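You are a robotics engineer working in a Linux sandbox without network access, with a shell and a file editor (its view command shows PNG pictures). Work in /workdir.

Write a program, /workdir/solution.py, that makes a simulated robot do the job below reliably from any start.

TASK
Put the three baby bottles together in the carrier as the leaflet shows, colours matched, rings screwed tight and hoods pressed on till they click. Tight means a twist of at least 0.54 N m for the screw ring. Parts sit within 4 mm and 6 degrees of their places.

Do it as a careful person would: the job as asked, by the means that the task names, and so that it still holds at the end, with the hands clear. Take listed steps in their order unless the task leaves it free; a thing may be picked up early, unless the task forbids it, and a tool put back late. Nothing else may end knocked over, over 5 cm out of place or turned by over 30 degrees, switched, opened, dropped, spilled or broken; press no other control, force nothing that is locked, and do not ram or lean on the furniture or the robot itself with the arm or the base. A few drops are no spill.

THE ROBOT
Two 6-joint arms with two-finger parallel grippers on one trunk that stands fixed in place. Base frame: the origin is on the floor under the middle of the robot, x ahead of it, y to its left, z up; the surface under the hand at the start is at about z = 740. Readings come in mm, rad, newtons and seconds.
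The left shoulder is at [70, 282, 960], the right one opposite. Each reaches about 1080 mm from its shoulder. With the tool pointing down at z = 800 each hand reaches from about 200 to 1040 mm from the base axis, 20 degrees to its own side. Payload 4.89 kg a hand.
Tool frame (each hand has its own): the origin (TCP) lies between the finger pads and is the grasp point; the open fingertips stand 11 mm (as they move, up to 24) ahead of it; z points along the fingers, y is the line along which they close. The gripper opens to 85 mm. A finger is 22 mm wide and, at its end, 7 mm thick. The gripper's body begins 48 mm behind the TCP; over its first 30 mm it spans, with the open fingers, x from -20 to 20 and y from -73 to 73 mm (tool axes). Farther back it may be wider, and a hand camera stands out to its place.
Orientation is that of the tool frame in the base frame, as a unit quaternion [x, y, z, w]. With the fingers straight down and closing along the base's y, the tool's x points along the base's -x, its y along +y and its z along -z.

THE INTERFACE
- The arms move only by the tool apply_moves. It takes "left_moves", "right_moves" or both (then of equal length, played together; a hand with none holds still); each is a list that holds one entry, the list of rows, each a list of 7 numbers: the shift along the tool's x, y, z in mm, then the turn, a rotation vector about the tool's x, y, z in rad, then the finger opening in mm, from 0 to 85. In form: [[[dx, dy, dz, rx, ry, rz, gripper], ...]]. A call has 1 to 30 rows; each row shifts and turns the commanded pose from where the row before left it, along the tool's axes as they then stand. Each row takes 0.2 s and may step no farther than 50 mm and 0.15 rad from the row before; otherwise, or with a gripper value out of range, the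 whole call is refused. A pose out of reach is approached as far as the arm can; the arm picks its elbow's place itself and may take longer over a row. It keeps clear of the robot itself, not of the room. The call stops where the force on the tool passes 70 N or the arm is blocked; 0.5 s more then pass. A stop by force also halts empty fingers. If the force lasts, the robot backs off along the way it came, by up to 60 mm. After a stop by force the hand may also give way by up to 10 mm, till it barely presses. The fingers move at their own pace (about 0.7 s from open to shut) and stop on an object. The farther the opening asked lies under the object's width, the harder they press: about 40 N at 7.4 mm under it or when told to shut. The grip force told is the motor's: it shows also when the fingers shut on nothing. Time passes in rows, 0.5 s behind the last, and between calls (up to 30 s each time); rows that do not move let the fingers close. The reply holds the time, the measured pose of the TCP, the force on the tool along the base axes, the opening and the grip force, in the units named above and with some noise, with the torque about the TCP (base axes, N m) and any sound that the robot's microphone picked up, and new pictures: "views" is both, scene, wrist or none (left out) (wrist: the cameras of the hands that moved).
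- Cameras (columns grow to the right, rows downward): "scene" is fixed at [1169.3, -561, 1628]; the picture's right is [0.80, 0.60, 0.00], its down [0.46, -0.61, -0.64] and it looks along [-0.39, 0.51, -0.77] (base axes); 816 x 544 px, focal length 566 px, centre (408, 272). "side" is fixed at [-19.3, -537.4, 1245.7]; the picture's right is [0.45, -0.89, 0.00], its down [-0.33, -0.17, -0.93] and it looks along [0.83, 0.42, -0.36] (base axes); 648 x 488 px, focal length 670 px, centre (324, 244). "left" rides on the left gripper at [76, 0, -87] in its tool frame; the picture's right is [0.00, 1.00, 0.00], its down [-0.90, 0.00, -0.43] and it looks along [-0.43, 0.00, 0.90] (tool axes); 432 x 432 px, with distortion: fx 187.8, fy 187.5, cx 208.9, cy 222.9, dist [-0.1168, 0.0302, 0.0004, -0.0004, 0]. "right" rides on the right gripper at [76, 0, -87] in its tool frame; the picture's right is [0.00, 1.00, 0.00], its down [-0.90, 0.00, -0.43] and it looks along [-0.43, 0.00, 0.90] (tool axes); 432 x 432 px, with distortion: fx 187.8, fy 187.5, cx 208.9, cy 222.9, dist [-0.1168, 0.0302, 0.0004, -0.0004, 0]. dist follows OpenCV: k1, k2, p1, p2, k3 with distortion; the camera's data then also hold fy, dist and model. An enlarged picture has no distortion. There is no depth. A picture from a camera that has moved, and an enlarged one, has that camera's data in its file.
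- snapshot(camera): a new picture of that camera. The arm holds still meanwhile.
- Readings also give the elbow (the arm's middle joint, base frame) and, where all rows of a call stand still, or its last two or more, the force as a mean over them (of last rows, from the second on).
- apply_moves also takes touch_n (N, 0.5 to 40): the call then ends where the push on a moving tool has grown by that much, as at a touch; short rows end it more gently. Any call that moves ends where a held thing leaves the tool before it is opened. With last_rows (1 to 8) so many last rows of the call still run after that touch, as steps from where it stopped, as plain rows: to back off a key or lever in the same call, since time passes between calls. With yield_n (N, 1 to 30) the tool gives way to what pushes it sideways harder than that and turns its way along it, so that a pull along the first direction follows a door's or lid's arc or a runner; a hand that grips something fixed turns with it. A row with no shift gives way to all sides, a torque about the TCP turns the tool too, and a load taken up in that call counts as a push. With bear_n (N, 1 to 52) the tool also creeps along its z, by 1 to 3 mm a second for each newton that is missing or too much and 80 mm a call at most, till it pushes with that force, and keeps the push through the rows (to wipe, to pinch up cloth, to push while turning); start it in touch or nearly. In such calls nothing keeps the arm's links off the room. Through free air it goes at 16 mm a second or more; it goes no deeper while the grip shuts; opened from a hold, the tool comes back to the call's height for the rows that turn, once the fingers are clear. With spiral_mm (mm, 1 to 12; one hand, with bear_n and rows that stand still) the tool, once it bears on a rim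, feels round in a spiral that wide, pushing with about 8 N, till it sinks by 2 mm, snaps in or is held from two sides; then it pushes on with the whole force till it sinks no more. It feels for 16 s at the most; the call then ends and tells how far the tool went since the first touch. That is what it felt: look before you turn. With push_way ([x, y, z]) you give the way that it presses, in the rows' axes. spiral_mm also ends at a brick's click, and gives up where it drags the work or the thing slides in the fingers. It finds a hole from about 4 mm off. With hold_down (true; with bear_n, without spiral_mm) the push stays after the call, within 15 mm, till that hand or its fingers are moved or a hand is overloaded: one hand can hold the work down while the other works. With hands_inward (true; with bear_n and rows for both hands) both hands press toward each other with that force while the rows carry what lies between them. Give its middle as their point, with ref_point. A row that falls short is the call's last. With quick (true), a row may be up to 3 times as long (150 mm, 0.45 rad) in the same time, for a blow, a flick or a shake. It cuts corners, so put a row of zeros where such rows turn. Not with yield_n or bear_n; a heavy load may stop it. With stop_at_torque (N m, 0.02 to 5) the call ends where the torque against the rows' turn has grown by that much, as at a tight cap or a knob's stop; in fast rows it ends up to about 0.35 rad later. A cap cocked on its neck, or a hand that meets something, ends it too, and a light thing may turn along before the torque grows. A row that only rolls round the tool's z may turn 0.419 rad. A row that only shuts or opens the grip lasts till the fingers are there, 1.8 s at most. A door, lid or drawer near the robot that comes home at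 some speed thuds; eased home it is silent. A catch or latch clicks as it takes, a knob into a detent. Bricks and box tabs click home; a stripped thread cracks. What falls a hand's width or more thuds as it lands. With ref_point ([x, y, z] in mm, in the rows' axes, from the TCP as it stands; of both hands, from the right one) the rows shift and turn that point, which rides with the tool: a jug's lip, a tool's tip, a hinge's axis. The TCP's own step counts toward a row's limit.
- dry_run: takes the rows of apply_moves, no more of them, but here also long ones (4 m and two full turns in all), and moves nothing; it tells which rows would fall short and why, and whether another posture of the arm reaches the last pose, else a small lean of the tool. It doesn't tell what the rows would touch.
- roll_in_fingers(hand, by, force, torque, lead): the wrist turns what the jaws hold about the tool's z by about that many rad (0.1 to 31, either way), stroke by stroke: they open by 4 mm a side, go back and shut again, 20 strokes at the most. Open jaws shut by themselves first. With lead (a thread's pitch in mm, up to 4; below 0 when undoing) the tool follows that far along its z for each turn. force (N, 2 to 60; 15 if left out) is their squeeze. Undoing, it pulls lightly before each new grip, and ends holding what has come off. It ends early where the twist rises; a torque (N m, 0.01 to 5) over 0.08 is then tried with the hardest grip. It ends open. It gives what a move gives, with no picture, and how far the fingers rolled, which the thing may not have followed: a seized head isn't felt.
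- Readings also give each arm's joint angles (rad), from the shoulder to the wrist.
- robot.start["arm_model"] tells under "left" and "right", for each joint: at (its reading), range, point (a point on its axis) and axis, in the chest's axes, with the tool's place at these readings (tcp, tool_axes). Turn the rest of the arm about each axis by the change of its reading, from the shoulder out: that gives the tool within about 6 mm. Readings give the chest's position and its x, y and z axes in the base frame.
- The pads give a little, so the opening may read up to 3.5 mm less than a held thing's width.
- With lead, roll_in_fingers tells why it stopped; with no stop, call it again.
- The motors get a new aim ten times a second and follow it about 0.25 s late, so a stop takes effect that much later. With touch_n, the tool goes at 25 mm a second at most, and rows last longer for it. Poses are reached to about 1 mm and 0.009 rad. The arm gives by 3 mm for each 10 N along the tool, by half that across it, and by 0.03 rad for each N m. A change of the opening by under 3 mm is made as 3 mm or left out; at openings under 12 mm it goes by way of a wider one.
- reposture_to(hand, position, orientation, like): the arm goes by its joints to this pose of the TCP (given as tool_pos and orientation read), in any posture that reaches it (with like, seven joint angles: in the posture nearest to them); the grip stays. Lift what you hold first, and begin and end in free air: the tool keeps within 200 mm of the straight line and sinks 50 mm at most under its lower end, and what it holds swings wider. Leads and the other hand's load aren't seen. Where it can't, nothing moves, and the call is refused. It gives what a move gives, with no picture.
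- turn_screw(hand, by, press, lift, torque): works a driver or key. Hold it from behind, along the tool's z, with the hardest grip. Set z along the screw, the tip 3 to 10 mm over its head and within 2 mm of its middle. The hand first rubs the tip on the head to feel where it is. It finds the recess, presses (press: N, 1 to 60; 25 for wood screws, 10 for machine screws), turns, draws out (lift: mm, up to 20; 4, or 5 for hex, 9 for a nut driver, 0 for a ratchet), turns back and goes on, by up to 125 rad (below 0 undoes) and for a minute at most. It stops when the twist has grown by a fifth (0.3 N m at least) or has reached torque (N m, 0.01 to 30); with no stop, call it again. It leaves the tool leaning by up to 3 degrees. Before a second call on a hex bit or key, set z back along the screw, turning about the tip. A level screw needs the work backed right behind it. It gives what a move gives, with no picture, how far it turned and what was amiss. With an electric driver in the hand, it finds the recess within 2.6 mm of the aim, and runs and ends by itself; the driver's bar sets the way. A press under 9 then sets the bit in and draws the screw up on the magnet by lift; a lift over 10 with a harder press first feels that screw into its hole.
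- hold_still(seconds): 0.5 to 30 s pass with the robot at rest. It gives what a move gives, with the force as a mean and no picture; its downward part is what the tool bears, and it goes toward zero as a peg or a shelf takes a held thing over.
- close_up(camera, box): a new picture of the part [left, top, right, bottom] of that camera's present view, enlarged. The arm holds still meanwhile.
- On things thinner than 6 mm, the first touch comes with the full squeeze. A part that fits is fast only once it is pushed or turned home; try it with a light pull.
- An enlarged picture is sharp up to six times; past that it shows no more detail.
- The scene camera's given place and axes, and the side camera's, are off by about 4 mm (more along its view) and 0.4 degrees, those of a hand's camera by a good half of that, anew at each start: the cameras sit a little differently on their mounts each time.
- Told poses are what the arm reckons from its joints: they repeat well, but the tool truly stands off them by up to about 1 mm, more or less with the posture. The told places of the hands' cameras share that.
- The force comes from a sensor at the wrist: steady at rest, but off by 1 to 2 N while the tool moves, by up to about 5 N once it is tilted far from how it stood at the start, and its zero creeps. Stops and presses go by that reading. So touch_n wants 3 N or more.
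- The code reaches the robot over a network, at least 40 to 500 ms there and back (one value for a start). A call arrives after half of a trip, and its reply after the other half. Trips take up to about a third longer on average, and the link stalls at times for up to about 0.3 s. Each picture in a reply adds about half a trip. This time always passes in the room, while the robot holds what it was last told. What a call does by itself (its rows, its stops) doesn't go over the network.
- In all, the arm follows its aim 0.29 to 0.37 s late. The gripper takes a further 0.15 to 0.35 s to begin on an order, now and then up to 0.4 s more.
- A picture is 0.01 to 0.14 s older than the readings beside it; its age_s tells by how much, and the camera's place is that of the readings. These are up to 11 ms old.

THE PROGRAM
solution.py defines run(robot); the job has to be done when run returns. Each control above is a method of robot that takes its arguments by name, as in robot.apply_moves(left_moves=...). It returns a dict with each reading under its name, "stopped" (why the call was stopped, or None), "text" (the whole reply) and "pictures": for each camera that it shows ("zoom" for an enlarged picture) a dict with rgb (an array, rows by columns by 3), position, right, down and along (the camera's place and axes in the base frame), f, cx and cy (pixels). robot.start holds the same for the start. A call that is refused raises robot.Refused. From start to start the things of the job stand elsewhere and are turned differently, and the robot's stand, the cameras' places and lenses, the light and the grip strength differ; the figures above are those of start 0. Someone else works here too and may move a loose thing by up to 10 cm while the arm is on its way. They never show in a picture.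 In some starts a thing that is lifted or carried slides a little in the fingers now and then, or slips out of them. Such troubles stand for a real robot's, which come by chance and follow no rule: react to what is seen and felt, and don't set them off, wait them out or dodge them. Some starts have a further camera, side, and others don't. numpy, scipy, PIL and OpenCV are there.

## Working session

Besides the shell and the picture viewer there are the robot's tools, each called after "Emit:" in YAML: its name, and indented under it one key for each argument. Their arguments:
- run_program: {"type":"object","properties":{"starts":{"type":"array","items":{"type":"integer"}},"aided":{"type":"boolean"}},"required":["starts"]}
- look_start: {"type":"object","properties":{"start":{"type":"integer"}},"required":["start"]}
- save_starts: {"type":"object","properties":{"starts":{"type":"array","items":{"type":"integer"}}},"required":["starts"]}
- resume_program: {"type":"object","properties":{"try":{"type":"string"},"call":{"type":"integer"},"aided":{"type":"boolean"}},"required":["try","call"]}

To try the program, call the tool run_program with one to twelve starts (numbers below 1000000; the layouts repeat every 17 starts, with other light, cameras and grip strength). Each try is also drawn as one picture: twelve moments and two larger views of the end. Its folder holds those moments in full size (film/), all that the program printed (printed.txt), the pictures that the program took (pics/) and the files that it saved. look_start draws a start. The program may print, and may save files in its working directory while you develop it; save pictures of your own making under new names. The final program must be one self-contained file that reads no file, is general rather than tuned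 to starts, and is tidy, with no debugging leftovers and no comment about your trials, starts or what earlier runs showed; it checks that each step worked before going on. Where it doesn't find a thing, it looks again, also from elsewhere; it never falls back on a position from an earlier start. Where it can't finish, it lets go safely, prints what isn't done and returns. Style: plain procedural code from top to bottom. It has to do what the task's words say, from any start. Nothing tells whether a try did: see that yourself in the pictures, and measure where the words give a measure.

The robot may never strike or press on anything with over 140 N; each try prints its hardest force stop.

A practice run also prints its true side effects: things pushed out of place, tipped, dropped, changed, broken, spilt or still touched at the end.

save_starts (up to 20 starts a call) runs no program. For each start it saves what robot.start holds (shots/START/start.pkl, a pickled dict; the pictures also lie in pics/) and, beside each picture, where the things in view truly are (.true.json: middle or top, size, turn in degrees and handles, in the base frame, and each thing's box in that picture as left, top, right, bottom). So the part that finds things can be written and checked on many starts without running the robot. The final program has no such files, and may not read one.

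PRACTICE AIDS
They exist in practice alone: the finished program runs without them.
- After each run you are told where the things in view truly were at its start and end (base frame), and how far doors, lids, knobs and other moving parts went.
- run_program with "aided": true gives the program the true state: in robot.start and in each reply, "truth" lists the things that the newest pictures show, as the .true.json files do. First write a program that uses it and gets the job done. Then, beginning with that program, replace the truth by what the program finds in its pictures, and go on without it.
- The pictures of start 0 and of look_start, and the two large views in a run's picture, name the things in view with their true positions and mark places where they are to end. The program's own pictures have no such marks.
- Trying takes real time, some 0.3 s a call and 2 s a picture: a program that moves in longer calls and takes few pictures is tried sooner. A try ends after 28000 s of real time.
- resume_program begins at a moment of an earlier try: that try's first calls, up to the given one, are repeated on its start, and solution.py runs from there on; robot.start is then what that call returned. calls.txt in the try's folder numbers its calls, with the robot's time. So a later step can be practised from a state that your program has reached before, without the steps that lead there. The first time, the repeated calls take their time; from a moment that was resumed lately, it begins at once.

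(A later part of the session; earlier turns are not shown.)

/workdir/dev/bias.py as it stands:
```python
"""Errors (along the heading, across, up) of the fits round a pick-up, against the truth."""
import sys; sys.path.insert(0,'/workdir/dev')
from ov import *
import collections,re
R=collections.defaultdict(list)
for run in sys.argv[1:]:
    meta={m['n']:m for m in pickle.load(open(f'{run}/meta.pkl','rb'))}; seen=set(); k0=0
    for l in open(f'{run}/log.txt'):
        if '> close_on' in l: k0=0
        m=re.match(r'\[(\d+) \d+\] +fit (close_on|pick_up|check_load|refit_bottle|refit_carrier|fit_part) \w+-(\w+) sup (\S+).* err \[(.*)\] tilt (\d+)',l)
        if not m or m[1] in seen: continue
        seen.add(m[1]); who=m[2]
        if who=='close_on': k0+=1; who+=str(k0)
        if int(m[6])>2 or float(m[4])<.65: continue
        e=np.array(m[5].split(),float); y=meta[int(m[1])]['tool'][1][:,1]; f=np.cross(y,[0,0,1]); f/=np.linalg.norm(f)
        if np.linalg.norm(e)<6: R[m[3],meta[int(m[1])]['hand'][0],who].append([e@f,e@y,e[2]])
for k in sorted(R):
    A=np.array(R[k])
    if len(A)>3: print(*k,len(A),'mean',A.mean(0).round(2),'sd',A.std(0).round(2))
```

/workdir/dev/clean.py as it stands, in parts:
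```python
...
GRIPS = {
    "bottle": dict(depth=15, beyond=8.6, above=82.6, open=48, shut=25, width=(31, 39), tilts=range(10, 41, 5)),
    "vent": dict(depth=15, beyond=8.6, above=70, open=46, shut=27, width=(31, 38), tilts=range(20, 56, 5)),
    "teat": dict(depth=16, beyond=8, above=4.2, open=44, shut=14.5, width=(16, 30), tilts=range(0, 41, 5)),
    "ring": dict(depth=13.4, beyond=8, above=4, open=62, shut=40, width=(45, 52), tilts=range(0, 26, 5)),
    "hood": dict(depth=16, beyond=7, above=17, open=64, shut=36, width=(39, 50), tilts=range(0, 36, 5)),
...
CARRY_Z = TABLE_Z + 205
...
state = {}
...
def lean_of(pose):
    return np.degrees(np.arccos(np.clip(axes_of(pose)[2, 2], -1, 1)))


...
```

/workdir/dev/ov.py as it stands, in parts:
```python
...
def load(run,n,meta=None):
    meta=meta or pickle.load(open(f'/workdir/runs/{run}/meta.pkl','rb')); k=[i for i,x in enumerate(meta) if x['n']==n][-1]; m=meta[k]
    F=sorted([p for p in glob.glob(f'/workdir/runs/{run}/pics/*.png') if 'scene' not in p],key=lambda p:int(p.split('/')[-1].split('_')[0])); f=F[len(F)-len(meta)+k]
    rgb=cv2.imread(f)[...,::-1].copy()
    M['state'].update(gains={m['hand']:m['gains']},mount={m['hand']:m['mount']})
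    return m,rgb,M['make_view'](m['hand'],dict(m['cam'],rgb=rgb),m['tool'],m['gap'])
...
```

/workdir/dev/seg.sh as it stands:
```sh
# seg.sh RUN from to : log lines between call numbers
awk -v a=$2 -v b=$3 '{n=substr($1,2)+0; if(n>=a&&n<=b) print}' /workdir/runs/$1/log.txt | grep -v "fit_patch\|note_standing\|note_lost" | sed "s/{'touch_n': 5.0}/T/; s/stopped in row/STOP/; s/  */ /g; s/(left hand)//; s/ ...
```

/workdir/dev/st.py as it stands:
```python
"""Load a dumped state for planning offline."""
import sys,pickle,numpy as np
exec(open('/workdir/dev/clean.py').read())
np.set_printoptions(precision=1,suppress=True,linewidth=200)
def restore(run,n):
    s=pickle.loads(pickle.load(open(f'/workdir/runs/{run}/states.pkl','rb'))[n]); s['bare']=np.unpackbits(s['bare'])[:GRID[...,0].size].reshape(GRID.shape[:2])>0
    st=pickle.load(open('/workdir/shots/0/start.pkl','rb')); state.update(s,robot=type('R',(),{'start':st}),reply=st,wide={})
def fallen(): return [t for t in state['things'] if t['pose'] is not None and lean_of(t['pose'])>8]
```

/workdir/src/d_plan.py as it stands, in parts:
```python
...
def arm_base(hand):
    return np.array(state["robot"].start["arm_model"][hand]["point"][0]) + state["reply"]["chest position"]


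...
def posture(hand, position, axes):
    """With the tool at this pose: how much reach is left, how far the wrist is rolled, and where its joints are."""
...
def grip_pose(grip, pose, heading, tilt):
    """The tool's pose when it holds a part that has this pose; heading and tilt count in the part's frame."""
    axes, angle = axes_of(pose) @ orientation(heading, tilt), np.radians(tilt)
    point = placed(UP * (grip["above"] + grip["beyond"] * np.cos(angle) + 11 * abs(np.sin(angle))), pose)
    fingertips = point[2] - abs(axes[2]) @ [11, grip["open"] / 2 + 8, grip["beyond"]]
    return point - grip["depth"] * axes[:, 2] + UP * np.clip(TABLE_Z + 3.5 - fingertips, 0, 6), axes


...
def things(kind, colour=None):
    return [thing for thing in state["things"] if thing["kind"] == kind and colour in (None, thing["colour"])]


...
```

```bash
cd /workdir && OMP_NUM_THREADS=1 python3 dev/bias.py runs/021_* runs/022_start204 runs/022_start205 runs/019_* 2>&1 | cut -c1-160; sh dev/seg.sh 022_start204 170 186 200
```

```text
bottle l check_load 33 mean [ 0.21  0.07 -0.22] sd [0.79 0.8  0.34]
bottle l close_on1 60 mean [-0.78 -0.02 -0.05] sd [1.01 0.79 0.31]
bottle l close_on2 59 mean [-0.9  -0.02 -0.52] sd [0.95 0.74 0.63]
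bottle l fit_part 29 mean [-0.09  0.03  0.  ] sd [0.5  0.85 0.  ]
bottle l pick_up 34 mean [-0.1  -0.07  0.  ] sd [0.56 0.89 0.  ]
bottle l refit_bottle 83 mean [-0.38  0.02  0.  ] sd [0.67 0.82 0.  ]
bottle r refit_bottle 52 mean [-0.05  0.06 -0.07] sd [0.47 0.59 0.34]
carrier l refit_carrier 29 mean [-0.34 -0.31  0.  ] sd [0.76 0.9  0.  ]
carrier r refit_carrier 11 mean [0.29 0.07 0.  ] sd [0.54 0.61 0.  ]
hood r check_load 25 mean [-0.42 -0.03  0.02] sd [0.48 0.6  0.37]
hood r close_on1 28 mean [-0.14  0.06  0.  ] sd [0.34 0.6  0.  ]
hood r close_on2 27 mean [-0.27 -0.03  0.  ] sd [0.35 0.59 0.  ]
hood r fit_part 24 mean [-0.36  0.02 -0.04] sd [0.44 0.61 0.2 ]
hood r pick_up 27 mean [-0.39 -0.05  0.  ] sd [0.41 0.59 0.  ]
ring r check_load 28 mean [-0.    0.02 -0.05] sd [0.52 0.62 0.32]
ring r close_on1 52 mean [0.11 0.11 0.1 ] sd [0.43 0.61 0.45]
ring r close_on2 52 mean [0.07 0.04 0.08] sd [0.43 0.6  0.46]
ring r fit_part 25 mean [-0.04 -0.14 -0.51] sd [0.64 0.39 0.19]
ring r pick_up 27 mean [ 0.02  0.21 -0.5 ] sd [0.44 0.6  0.  ]
teat l check_load 28 mean [-0.74 -0.11 -0.06] sd [0.85 0.95 0.46]
teat l close_on1 38 mean [-0.13 -0.02  0.5 ] sd [0.76 0.8  0.  ]
teat l close_on2 38 mean [-0.45 -0.03  0.5 ] sd [0.71 0.74 0.  ]
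teat l fit_part 26 mean [-0.34 -0.05  0.5 ] sd [0.48 0.76 0.  ]
teat l pick_up 36 mean [-0.63 -0.16 -0.42] sd [0.69 0.96 0.28]
vent l check_load 28 mean [-0.06 -0.04  0.03] sd [0.8  0.67 0.35]
vent l close_on1 31 mean [-0.65  0.1   0.  ] sd [0.69 0.79 0.  ]
vent l close_on2 30 mean [-0.45  0.1   0.  ] sd [0.68 0.73 0.  ]
vent l fit_part 29 mean [-0.3   0.01  0.  ] sd [0.58 0.78 0.  ]
vent l pick_up 30 mean [-0.36  0.12  0.  ] sd [0.85 0.72 0.  ]
[170 266] l 2 [808.8 -71.4 894.5] F [ 0.2 -0.2 -0.9] Tz 0.0 gap 35.7 40.9 
[170 266] !!! TROUBLE the yellow bottle did not go down onto its seat
[170 266] > fit_part bottle yellow
[171 268] l 3 [808.8 -71.3 894.7] F [ 0.2 0.2 -1.2] Tz 0.01 gap 35.7 40.8 
[172 268] fit check_load yellow-bottle sup 1.00 [811.3 -72.1 786.1] d [ 0.1 0.1 -0.] err [1.2 0. 0.1] tilt 1
[172 268] fit check_load yellow-bottle sup 1.00 [811.3 -72.1 785.4] d [ 0.1 0.1 -0.8] err [ 1.2 0. -0.6] tilt 1
[172 268] fit check_load yellow-bottle sup 1.00 [808.6 -71. 786.2] d [-2.6 1.2 0.1 0.7 1.8 0. ] err [0. 0.5 0.1] tilt 1
[173 268] fit refit_carrier white-carrier sup 0.70 [811.2 -71.5 740. ] d [0. 0.4 0.] err [ 0.2 -0.5 0. ] tilt 0
[174 271] l 9 T [809.6 -71.3 877.6] F [ 1.1 -0.2 0.8] Tz 0.03 gap 35.7 41.0 STOP 8 : touch
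[175 272] l 2 [808.8 -71.2 894.4] F [-0.5 0.2 -0.6] Tz 0.01 gap 35.7 41.4 
[175 272] !!! TROUBLE the yellow bottle did not go down onto its seat
[175 272] > fit_part bottle yellow
[176 274] l 3 [808.9 -71.1 894.5] F [-0.1 0. -0.9] Tz 0.02 gap 35.7 41.6 
[177 274] fit check_load yellow-bottle sup 1.00 [810.9 -71. 785.9] d [ 0.1 0.1 -0.] err [ 2.1 -0.2 -0.1] tilt 2
[177 274] fit check_load yellow-bottle sup 1.00 [810.9 -71. 785.3] d [ 0.1 0.1 -0.6] err [ 2. -0.2 -0.7] tilt 2
[177 274] fit check_load yellow-bottle sup 1.00 [807.8 -69.7 786.3] d [-3. 1.5 0.4 0.9 2. 0. ] err [0.7 0.3 0.2] tilt 2
[178 274] fit refit_carrier white-carrier sup 0.70 [811.4 -71.9 740. ] d [ 0.2 -0.4 0.] err [ 0.4 -0.9 0. ] tilt 0
[179 277] l 9 T [810.2 -71.5 877.6] F [0.8 0.1 0.4] Tz 0.03 gap 35.7 41.5 STOP 8 : touch
[180 278] l 2 [809.2 -71.2 894.6] F [ 0.7 0. -1.3] Tz 0.0 gap 35.7 41.2 
[180 278] !!! TROUBLE the yellow bottle did not go down onto its seat
[180 278] > fit_part bottle yellow
[181 280] l 3 [809.2 -71.3 894.3] F [ 0.4 -0.1 -0.7] Tz 0.01 gap 35.7 41.1 
[182 280] fit check_load yellow-bottle sup 1.00 [810.9 -71.5 785.7] d [-0.1 -0.2 0.] err [ 2.2 -0.7 -0.3] tilt 2
[182 280] fit check_load yellow-bottle sup 1.00 [810.9 -71.5 784.7] d [-0.1 -0.2 -1.] err [ 2.1 -0.7 -1.3] tilt 2
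[182 280] fit check_load yellow-bottle sup 1.00 [807.5 -70.2 785.7] d [-3.5 1.1 -0. 0.8 2.3 0. ] err [ 0.8 -0.1 -0.4] tilt 2
[183 280] fit refit_carrier white-carrier sup 0.70 [811.3 -71.8 740. ] d [-0. 0.1 0.] err [ 0.3 -0.8 0. ] tilt 0
[184 283] l 9 T [810. -71.9 877.6] F [ 1.7 -0.9 0.7] Tz 0.05 gap 35.7 41.6 STOP 8 : touch
[185 284] l 2 [808.8 -71.7 894.2] F [ 0.6 -0.1 -1.2] Tz 0.01 gap 35.7 41.4 
[185 284] !!! TROUBLE the yellow bottle did not go down onto its seat
[185 284] > fit_part bottle pink
[185 284] > put_down left [852. 136. 740.]
[186 288] l 13 [849.4 135.8 879.6] F [ 0.1 0. -0.6] Tz 0.02 gap 35.7 42.0 
```

```bash
cd /workdir && cat > dev/ringoff.py <<'EOF'
"""True offsets of the teat from the bottle and of the ring from both at a ring's first lowering; and where it stopped."""
import sys,re,pickle,numpy as np
for run in sys.argv[1:]:
    meta={m['n']:m for m in pickle.load(open(f'{run}/meta.pkl','rb'))}; L=open(f'{run}/log.txt').read().split('\n'); out=[]
    last=None
    for i,l in enumerate(L):
        if not re.search(r'fit refit_bottle',l): continue
        ci=[j for j in range(max(0,i-6),i) if re.search(r'check_load \w+-ring',L[j])]
        if not ci: continue
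        m=meta[int(L[ci[-1]].split()[0][1:])]; mb=meta[int(l.split()[0][1:])]
        if not m['truth']: continue
        T=(m['truth'] or [])+(mb['truth'] or [])
        st=[]
        for x in L[i+1:i+4]:
            if 'touch_n' in x: st.append(x)
            else: break
        if not st: continue
        p=np.array(re.search(r'\[([-\d. ]+)\] F',st[-1])[1].split(),float)
        y=m['tool'][1][:,1]; f=np.cross(y,[0,0,1])
        def near(k):
            c=[t for t in T if t['name'].endswith(k)]
            return np.array(min(c,key=lambda t:np.linalg.norm(t['centre'][:2]-p[:2]))['centre']) if c else np.full(3,np.nan)
        R=near('ring')+p-m['tool'][0]; Te=near('teat'); Bo=near('bottle'); V=near('tube')
        o=lambda a:f"{a@f:+.1f},{a@y:+.1f}"
        print(run[5:],m['n'],'teat-bot',o(Te-Bo),'vent-bot',o(V-Bo),'ring-teat',o(R-Te),'ring-bot',o(R-Bo),'foot z %.1f'%(R[2]-10.5),'teatz',Te[2])
EOF
python3 dev/ringoff.py runs/019_* runs/021_* runs/022_start204 runs/022_start205 runs/022_start207 2>&1 | cut -c1-150
```

```text
019_start111 292 teat-bot +1.8,-0.7 vent-bot +0.9,-0.4 ring-teat -1.5,+1.9 ring-bot +0.3,+1.2 foot z 840.6 teatz 868.0
019_start111 307 teat-bot +0.7,-1.2 vent-bot -0.2,-1.0 ring-teat -0.5,+1.2 ring-bot +0.2,-0.1 foot z 841.0 teatz 868.0
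019_start111 322 teat-bot +0.0,-0.1 vent-bot -0.9,+1.1 ring-teat -0.4,+1.4 ring-bot -0.4,+1.3 foot z 841.1 teatz 868.0
019_start113 299 teat-bot +0.0,-0.4 vent-bot +0.0,-0.1 ring-teat -0.5,-0.5 ring-bot -0.5,-0.8 foot z 840.5 teatz 868.0
019_start113 314 teat-bot +0.0,-0.0 vent-bot +0.0,-0.0 ring-teat -1.0,+0.5 ring-bot -1.0,+0.5 foot z 840.9 teatz 868.0
019_start113 329 teat-bot -1.0,-0.0 vent-bot -1.0,+0.1 ring-teat +1.1,+0.0 ring-bot +0.1,-0.0 foot z 840.7 teatz 868.0
019_start115 306 teat-bot +0.9,-0.5 vent-bot +0.0,-0.0 ring-teat -1.4,+0.4 ring-bot -0.4,-0.1 foot z 840.2 teatz 868.0
019_start115 321 teat-bot +0.2,+1.4 vent-bot +1.0,-0.1 ring-teat +1.2,-0.9 ring-bot +1.4,+0.5 foot z 840.6 teatz 868.0
019_start115 336 teat-bot +0.0,-0.3 vent-bot +0.0,-0.1 ring-teat +0.3,-0.1 ring-bot +0.3,-0.4 foot z 841.3 teatz 868.0
019_start6 216 teat-bot +0.9,-0.2 vent-bot +0.9,-0.3 ring-teat +0.3,-0.4 ring-bot +1.2,-0.6 foot z 840.3 teatz 868.0
019_start6 231 teat-bot +0.2,+0.6 vent-bot +0.2,+0.9 ring-teat -0.9,-0.3 ring-bot -0.7,+0.3 foot z 840.2 teatz 868.0
019_start6 246 teat-bot +0.9,-0.8 vent-bot -0.1,-0.9 ring-teat -0.3,+1.0 ring-bot +0.6,+0.2 foot z 841.1 teatz 868.0
021_start200 281 teat-bot +0.4,+0.9 vent-bot -0.5,+1.3 ring-teat -0.5,-0.2 ring-bot -0.1,+0.7 foot z 840.8 teatz 868.0
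021_start200 296 teat-bot +0.4,+2.4 vent-bot -0.8,+1.3 ring-teat -1.3,-0.1 ring-bot -0.9,+2.3 foot z 841.3 teatz 868.0
021_start200 311 teat-bot +0.2,+2.3 vent-bot +0.1,+1.1 ring-teat -0.2,-1.6 ring-bot +0.1,+0.7 foot z 841.1 teatz 868.0
021_start201 536 teat-bot +0.2,+1.0 vent-bot +0.2,+1.0 ring-teat -0.2,-0.3 ring-bot +0.1,+0.7 foot z 840.6 teatz 868.0
021_start201 551 teat-bot +0.1,+1.4 vent-bot +0.0,+0.1 ring-teat +0.9,-0.3 ring-bot +1.0,+1.1 foot z 840.9 teatz 868.0
021_start202 215 teat-bot +0.4,+0.6 vent-bot +0.4,+0.9 ring-teat -0.5,-1.1 ring-bot -0.1,-0.5 foot z 840.7 teatz 868.0
021_start202 230 teat-bot +1.2,+1.2 vent-bot +0.2,+1.1 ring-teat -2.1,-0.8 ring-bot -0.9,+0.4 foot z 841.1 teatz 868.0
021_start202 245 teat-bot +0.1,+0.7 vent-bot +0.1,+0.9 ring-teat -0.0,-0.9 ring-bot +0.1,-0.2 foot z 840.6 teatz 868.0
021_start203 216 teat-bot -1.3,-0.3 vent-bot -0.4,-0.9 ring-teat +1.0,-0.4 ring-bot -0.3,-0.7 foot z 840.9 teatz 868.0
021_start203 231 teat-bot -0.2,-0.6 vent-bot +0.7,-1.1 ring-teat +0.6,+1.3 ring-bot +0.4,+0.7 foot z 840.8 teatz 868.0
021_start203 246 teat-bot -1.8,+1.4 vent-bot -0.9,+1.2 ring-teat +1.8,-1.4 ring-bot -0.0,+0.0 foot z 840.8 teatz 868.0
022_start204 375 teat-bot -1.3,-0.2 vent-bot -1.3,-0.4 ring-teat +1.9,+0.4 ring-bot +0.5,+0.2 foot z 840.7 teatz 868.0
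022_start204 438 teat-bot -1.1,-0.9 vent-bot -1.0,+0.1 ring-teat +1.3,+0.6 ring-bot +0.2,-0.2 foot z 850.7 teatz 868.0
022_start205 411 teat-bot +1.9,-1.3 vent-bot +1.0,-0.1 ring-teat -2.1,+2.2 ring-bot -0.2,+0.8 foot z 841.5 teatz 868.0
022_start207 362 teat-bot -1.4,-1.6 vent-bot -1.2,-0.7 ring-teat +1.2,+2.0 ring-bot -0.2,+0.4 foot z 850.9 teatz 868.0
022_start207 368 teat-bot -2.4,-1.3 vent-bot -1.2,-0.7 ring-teat +2.2,+2.5 ring-bot -0.1,+1.2 foot z 850.9 teatz 868.0
022_start207 374 teat-bot -2.2,-0.3 vent-bot -1.2,-0.7 ring-teat +2.2,+0.6 ring-bot +0.0,+0.3 foot z 840.7 teatz 868.0
022_start207 389 teat-bot +0.9,-1.4 vent-bot +0.0,-0.1 ring-teat -1.0,+1.0 ring-bot -0.1,-0.4 foot z 841.2 teatz 868.0
```

```bash
cd /workdir && grep -n "fell short" -B4 runs/022_start204/log.txt | cut -c1-330 | head -40; grep -c "fell short" runs/*/log.txt | grep -v ":0"
```

```text
1377-[410 764] > pick_up right blue-ring [ 684. -516.  740.    0.    0.    0.]
1378-[410 764] > close_on right blue-ring  0 30
1379-[411 770]    r 30  [ 769.5 -456.   828.5] F [ 0.9 -1.2  0.4] Tz -0.18 gap 62.3 0.1 right hand out of reach, approached as far as the arm can: row 16 (row 16: joint 3 at its end (1 is at the shoulder); short by 2.0 mm and 0.105 rad)
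1380-[412 773]    r 7  [ 764.4 -456.   827.8] F [ 1.1 -1.1  0.9] Tz -0.16 gap 62.3 0.0 
1381:[412 773] !!! TROUBLE the right hand fell short of its goal
--
1383-[412 773] > set_aside blue-ring
1384-[412 773] > pick_up right blue-ring [ 684. -516.  740.    0.    0.    0.]
1385-[412 773] > close_on right blue-ring  0 30
1386-[413 776]    r 23  [ 761.6 -457.2  826.8] F [ 0.7 -0.5  0.8] Tz -0.1 gap 62.3 0.1 right hand out of reach, approached as far as the arm can: row 4 (row 4: joint 3 at its end (1 is at the shoulder); short by 2.0 mm and 0.07 rad)
1387:[413 776] !!! TROUBLE the right hand fell short of its goal
--
1389-[413 776] > set_aside blue-ring
1390-[413 776] > pick_up right blue-ring [ 684. -516.  740.    0.    0.    0.]
1391-[413 776] > close_on right blue-ring  0 30
1392-[414 779]    r 23  [ 756.  -459.1  826.2] F [ 0.7 -0.9  0.9] Tz -0.14 gap 62.3 0.1 right hand out of reach, approached as far as the arm can: row 7 (row 7: joint 3 at its end (1 is at the shoulder); short by 2.0 mm and 0.052 rad)
1393:[414 779] !!! TROUBLE the right hand fell short of its goal
--
1395-[414 779] > set_aside blue-ring
1396-[414 779] > pick_up right blue-ring [ 684. -516.  740.    0.    0.    0.]
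1397-[414 779] > close_on right blue-ring  0 30
1398-[415 782]    r 20  [ 754.  -459.9  826. ] F [ 0.1 -0.8  0.6] Tz -0.11 gap 62.3 0.0 right hand out of reach, approached as far as the arm can: row 4 (row 4: joint 3 at its end (1 is at the shoulder); short by 3.0 mm and 0.07 rad)
1399:[415 782] !!! TROUBLE the right hand fell short of its goal
runs/019_start111/log.txt:1
runs/019_start115/log.txt:1
runs/022_start204/log.txt:4
```

```bash
cd /workdir && OMP_NUM_THREADS=1 python3 - <<'EOF'
exec(open('dev/st.py').read())
D=pickle.load(open('runs/022_start204/states.pkl','rb')); print(list(D))
n=[k for k in D if 405<=k<=412][-1]
restore('022_start204',n)
t=things('ring','blue')[0]; print(t['pose'],lean_of(t['pose']))
p,a=grip_pose(GRIPS['ring'],t['pose'],0,30); print(p,a)
for z in (p[2],p[2]+55,CARRY_Z):
    print(z,posture('right',np.append(p[:2],z),a), arm_base('right'))
print(state['robot'].start['arm_model']['right'])
EOF
grep -n "^\[41[01] " runs/022_start204/log.txt | cut -c1-200 | tail -8; grep -n "^41[01]" runs/022_start204/calls.txt | cut -c1-400
```

```text
[73, 85, 129, 135, 153, 170, 175, 180, 185, 205, 219, 233, 244, 258, 276, 310, 330, 364, 381, 392, 412, 413, 414, 415, 442, 486]
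[ 769.2 -448.9  764.3    0.     1.6    4.7] 90.78793709594696
[ 769.2 -477.   770.6] [[-0.   1.   0. ]
 [ 0.5 -0.   0.9]
 [ 0.9  0.  -0.5]]
770.5713473380204 (np.float64(144.6720829919036), np.float64(-39.205858677306374), array([[ 769. , -688.3,  888.7],
       [ 705.7, -650.4,  956.3],
       [ 636.9, -765.4,  956.3]])) [  60.1 -419.9  960. ]
825.5713473380204 (np.float64(142.72991851495976), np.float64(-39.205858677306374), array([[ 769. , -688.3,  943.7],
       [ 705.7, -650.4, 1011.3],
       [ 636.9, -765.4, 1011.3]])) [  60.1 -419.9  960. ]
945.0 (np.float64(123.34958740299192), np.float64(-39.205858677306374), array([[ 769. , -688.3, 1063.1],
       [ 705.7, -650.4, 1130.7],
       [ 636.9, -765.4, 1130.7]])) [  60.1 -419.9  960. ]
{'at': [-0.07557, 0.35064, 0.0, 1.47079, 1.82265, 1.57115, -0.07418], 'range': [[-2.96706, 2.96706], [-1.65806, 1.95477], [0.0, 0.0], [0.03491, 2.86234], [-1.15192, 4.76475], [-2.96706, 2.96706], [-3.05433, 3.05433]], 'point': [[60.0, -420.0, 0.0], [70.4, -282.4, 0.0], [70.4, -282.4, 0.0], [206.1, -424.0, 399.1], [584.8, -452.7, 301.9], [594.4, -326.1, 301.9], [694.2, -333.7, 202.0]], 'axis': [[0.0, 0.0, 1.0], [0.0755, 0.9971, 0.0], [0.0, 0.0, 0.0], [0.0755, 0.9971, 0.0], [-0.0755, -0.9971, 0.0], [-0.9971, 0.0755, -0.0011], [0.0011, -0.0004, -1.0]], 'slides': [False, False, False, False, False, False, False], 'tcp': [694.3, -333.7, 60.0], 'tool_axes': [[-1.0, 0.0015, -0.0011], [0.0015, 1.0, -0.0004], [0.0011, -0.0004, -1.0]]}
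1375:[410 764]     fit put_down blue-ring sup 1.00 [ 769.2 -448.9  764.3] d [-2.8  0.9 -0.4  0.1  0.8 -0. ] err [ 0.2  0.6 -0.9] tilt 90
1376:[410 764] > set_aside blue-ring
1377:[410 764] > pick_up right blue-ring [ 684. -516.  740.    0.    0.    0.]
1378:[410 764] > close_on right blue-ring  0 30
1379:[411 770]    r 30  [ 769.5 -456.   828.5] F [ 0.9 -1.2  0.4] Tz -0.18 gap 62.3 0.1 right hand out of reach, approached as far as the arm can: row 16 (row 16: joint 3 at its end (1 is at the shoul
410:410 770.2 s apply_moves
411:411 772.6 s apply_moves
```

```bash
cd /workdir && cat > solution.py <<'EOF'
def run(robot):
    s=robot.start
    for k in s:
        if k.startswith('right'): print(k,s[k])
EOF
sed -n 1360,1380p runs/022_start204/log.txt | cut -c1-170
```

```text
[398 739]     fit fit_patch blue-hood sup 0.00 [ 936.4 -233.3  740. ] d [0. 0. 0. 0. 0. 0.] 
[399 739]     fit close_on blue-ring sup 1.00 [ 745.5 -361.5  761.2] d [-1.8 -0.6 -4.6 -0.1  1.9  2. ] 
[400 744]    r 16 {'touch_n': 5.0} [ 735.7 -362.3  766.4] F [-0.2  0.4  1. ] Tz -0.02 gap 62.1 0.0 
[401 744]     fit close_on blue-ring sup 0.96 [ 747.4 -361.4  760. ] d [ 1.9  0.1 -1.2  0.  -0.3  0.2] 
[402 747]    r 2  [ 735.7 -362.3  766.4] F [-0.1 -0.2  1.2] Tz 0.05 gap 48.4 43.6 
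[403 747]     fit pick_up blue-ring sup 1.00 [ 748.2 -361.4  759.9] d [ 2.7  0.1 -1.3  0.1 -0.4 -0.1] err [ 0.2  0.6 -1.6] tilt 180
[403 747] > put_down right [ 772.  -449.8  764.7    0.     1.6    4.7]
[404 749]    r 3  [ 735.6 -362.5  805.3] F [-0.6  0.1  0.6] Tz 0.01 gap 48.4 44.5 
[405 756]    r 30  [ 771.9 -443.   807.1] F [ 1.1 -0.6  1.4] Tz -0.08 gap 48.4 44.3 
[406 757]    r 1  [ 772. -443.  807.] F [ 1.  -0.4  1.5] Tz -0.07 gap 48.4 44.6 
[407 757]     fit check_load blue-ring sup 0.89 [ 772.1 -449.6  794.6] d [ 0.2 -0.   0.   0.   0.   0. ] err [ 0.2 -0.1 -1.4] tilt 89
[407 757]     fit check_load blue-ring sup 0.96 [ 772.2 -449.6  792.5] d [ 0.3 -0.  -2.1  0.   0.   0. ] err [ 0.3 -0.1 -3.5] tilt 89
[407 757]     fit check_load blue-ring sup 1.00 [ 772.3 -449.2  793.6] d [ 0.3  0.4 -1.   0.3 -0.2  0. ] err [ 0.3  0.3 -2.4] tilt 89
[408 762]    r 16 {'touch_n': 5.0} [ 771.7 -443.7  775.5] F [ 1.9 -0.7  2.9] Tz -0.13 gap 48.4 43.9 stopped in row 16 (right hand): touch
[409 764]    r 5  [ 771.9 -443.8  830.3] F [ 1.3 -0.9  1.7] Tz -0.1 gap 62.3 0.2 
[410 764]     fit put_down blue-ring sup 1.00 [ 769.2 -448.9  764.3] d [-2.8  0.9 -0.4  0.1  0.8 -0. ] err [ 0.2  0.6 -0.9] tilt 90
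[410 764] > set_aside blue-ring
[410 764] > pick_up right blue-ring [ 684. -516.  740.    0.    0.    0.]
[410 764] > close_on right blue-ring  0 30
[411 770]    r 30  [ 769.5 -456.   828.5] F [ 0.9 -1.2  0.4] Tz -0.18 gap 62.3 0.1 right hand out of reach, approached as far as the arm can: row 16 (row 16: joint 3 at i
[412 773]    r 7  [ 764.4 -456.   827.8] F [ 1.1 -1.1  0.9] Tz -0.16 gap 62.3 0.0 
```

Emit:
resume_program:
  try: "022_start204"
  call: 411
  aided: true

```text
start 204: the program ran to its end; ended at 773 s after 0 calls; force stops 0; side effects: none; picture: runs/026_start204/film.png
truly, at the start (base frame, mm): bottle carrier middle [850.0, -61.0, 757.0], turned -110.0 degrees; vented bottle middle [796.0, 217.0, 790.0], turned -83.0 degrees; vent tube middle [971.0, 286.0, 795.0], turned -62.0 degrees; latex teat middle [748.0, 320.0, 759.0], turned -62.0 degrees; vented bottle middle [839.0, 140.0, 790.0], turned -94.0 degrees; vent tube middle [1001.0, 229.0, 795.0], turned -62.0 degrees; latex teat middle [711.0, 238.0, 759.0], turned -105.0 degrees; vented bottle middle [875.0, 277.0, 790.0], turned -95.0 degrees; vent tube middle [1031.0, 171.0, 795.0], turned -62.0 degrees; latex teat middle [669.0, 98.0, 759.0], turned -78.0 degrees; screw ring middle [783.0, -469.0, 750.0], turned -55.0 degrees; bottle hood middle [801.0, -290.0, 763.0], turned -79.0 degrees; screw ring middle [721.0, -264.0, 750.0], turned -82.0 degrees; bottle hood middle [903.0, -376.0, 763.0], turned -84.0 degrees; screw ring middle [747.0, -376.0, 750.0], turned -87.0 degrees; bottle hood middle [883.0, -272.0, 763.0], turned -64.0 degrees
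truly, at the end (base frame, mm): bottle carrier middle [811.0, -71.0, 757.0], turned -90.0 degrees; vented bottle middle [811.0, 19.0, 796.0], turned -112.0 degrees; vent tube middle [809.0, -161.0, 815.0], turned -66.0 degrees; latex teat middle [809.0, -162.0, 868.0], turned 43.0 degrees; vented bottle middle [848.0, 136.0, 790.0], turned -104.0 degrees; vent tube middle [812.0, 19.0, 815.0], turned -70.0 degrees; latex teat middle [810.0, 239.0, 750.0], turned 95.0 degrees; vented bottle middle [810.0, -161.0, 796.0], turned 43.0 degrees; vent tube middle [1031.0, 173.0, 795.0], turned -66.0 degrees; latex teat middle [812.0, 19.0, 868.0], turned 74.0 degrees; screw ring middle [811.0, 19.0, 851.0], turned -85.0 degrees; bottle hood middle [801.0, -290.0, 763.0], turned -79.0 degrees; screw ring middle [721.0, -264.0, 750.0], turned -82.0 degrees; bottle hood middle [903.0, -376.0, 763.0], turned -84.0 degrees; screw ring middle [769.0, -460.0, 765.0], turned 180.0 degrees; bottle hood middle [883.0, -272.0, 763.0], turned -64.0 degrees
right_tool_pos [764.3, -456.1, 827.9]
right_orientation [-0.156, 0.892, -0.005, -0.424]
right_force [1.1, -1.1, 0.9]
right_ft_torque [0.16, 0.0, -0.16]
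right_finger_gap 62.3
right_grasp_force 0.1
right_joint angles [-0.154, 1.438, 0.0, 0.024, 0.616, 1.829, -0.384]
right_elbow [476.9, -478.2, 1016.0]
right joints allow a turn about the tool's z of [3.316, -2.618]
```

```bash
cd /workdir && grep -h "out of reach" runs/01[6-9]*/log.txt runs/02*/log.txt | cut -c1-260 | head -20; grep -n "fell short" -B3 runs/019_start111/log.txt runs/019_start115/log.txt | cut -c1-280
```

```text
[250 404]    l 30  [821.4 150.2 823.2] F [ 0.9  0.8 -0.9] Tz -0.15 gap 44.5 0.0 left hand out of reach, approached as far as the arm can: row 22 (row 22: joint 6 at its end (1 is at the shoulder); short by 2.0 mm and 0.122 rad)
[251 405]    l 7  [820.9 148.7 822.9] F [ 1.6  0.4 -0.8] Tz -0.17 gap 44.5 0.0 left hand out of reach, approached as far as the arm can: row 1 (row 1: joint 6 at its end (1 is at the shoulder); short by 1.0 mm and 0.052 rad)
[249 404]    l 30  [770.2 340.7 822.5] F [-0.6  1.5  1.4] Tz -0.19 gap 44.4 0.0 left hand out of reach, approached as far as the arm can: row 20 (row 20: joint 6 at its end (1 is at the shoulder); short by 3.0 mm and 0.14 rad)
[250 405]    l 7  [770.1 342.3 822.8] F [-1.2  0.2  1.6] Tz -0.14 gap 44.4 0.1 left hand out of reach, approached as far as the arm can: row 1 (row 1: joint 6 at its end (1 is at the shoulder); short by 2.0 mm and 0.052 rad)
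[411 770]    r 30  [ 769.5 -456.   828.5] F [ 0.9 -1.2  0.4] Tz -0.18 gap 62.3 0.1 right hand out of reach, approached as far as the arm can: row 16 (row 16: joint 3 at its end (1 is at the shoulder); short by 2.0 mm and 0.105 rad)
[413 776]    r 23  [ 761.6 -457.2  826.8] F [ 0.7 -0.5  0.8] Tz -0.1 gap 62.3 0.1 right hand out of reach, approached as far as the arm can: row 4 (row 4: joint 3 at its end (1 is at the shoulder); short by 2.0 mm and 0.07 rad)
[414 779]    r 23  [ 756.  -459.1  826.2] F [ 0.7 -0.9  0.9] Tz -0.14 gap 62.3 0.1 right hand out of reach, approached as far as the arm can: row 7 (row 7: joint 3 at its end (1 is at the shoulder); short by 2.0 mm and 0.052 rad)
[415 782]    r 20  [ 754.  -459.9  826. ] F [ 0.1 -0.8  0.6] Tz -0.11 gap 62.3 0.0 right hand out of reach, approached as far as the arm can: row 4 (row 4: joint 3 at its end (1 is at the shoulder); short by 3.0 mm and 0.07 rad)
runs/019_start111/log.txt-743-[249 397] > close_on left latex-teat  0 45
runs/019_start111/log.txt-744-[250 404]    l 30  [821.4 150.2 823.2] F [ 0.9  0.8 -0.9] Tz -0.15 gap 44.5 0.0 left hand out of reach, approached as far as the arm can: row 22 (row 22: joint 6 at its end (1 is at the shoulder); short by 2.0 mm and 0.122 rad)
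runs/019_start111/log.txt-745-[251 405]    l 7  [820.9 148.7 822.9] F [ 1.6  0.4 -0.8] Tz -0.17 gap 44.5 0.0 left hand out of reach, approached as far as the arm can: row 1 (row 1: joint 6 at its end (1 is at the shoulder); short by 1.0 mm and 0.052 rad)
runs/019_start111/log.txt:746:[251 405] !!! TROUBLE the left hand fell short of its goal
--
runs/019_start115/log.txt-1001-[248 398] > close_on left latex-teat  0 45
runs/019_start115/log.txt-1002-[249 404]    l 30  [770.2 340.7 822.5] F [-0.6  1.5  1.4] Tz -0.19 gap 44.4 0.0 left hand out of reach, approached as far as the arm can: row 20 (row 20: joint 6 at its end (1 is at the shoulder); short by 3.0 mm and 0.14 rad)
runs/019_start115/log.txt-1003-[250 405]    l 7  [770.1 342.3 822.8] F [-1.2  0.2  1.6] Tz -0.14 gap 44.4 0.1 left hand out of reach, approached as far as the arm can: row 1 (row 1: joint 6 at its end (1 is at the shoulder); short by 2.0 mm and 0.052 rad)
runs/019_start115/log.txt:1004:[250 405] !!! TROUBLE the left hand fell short of its goal
```

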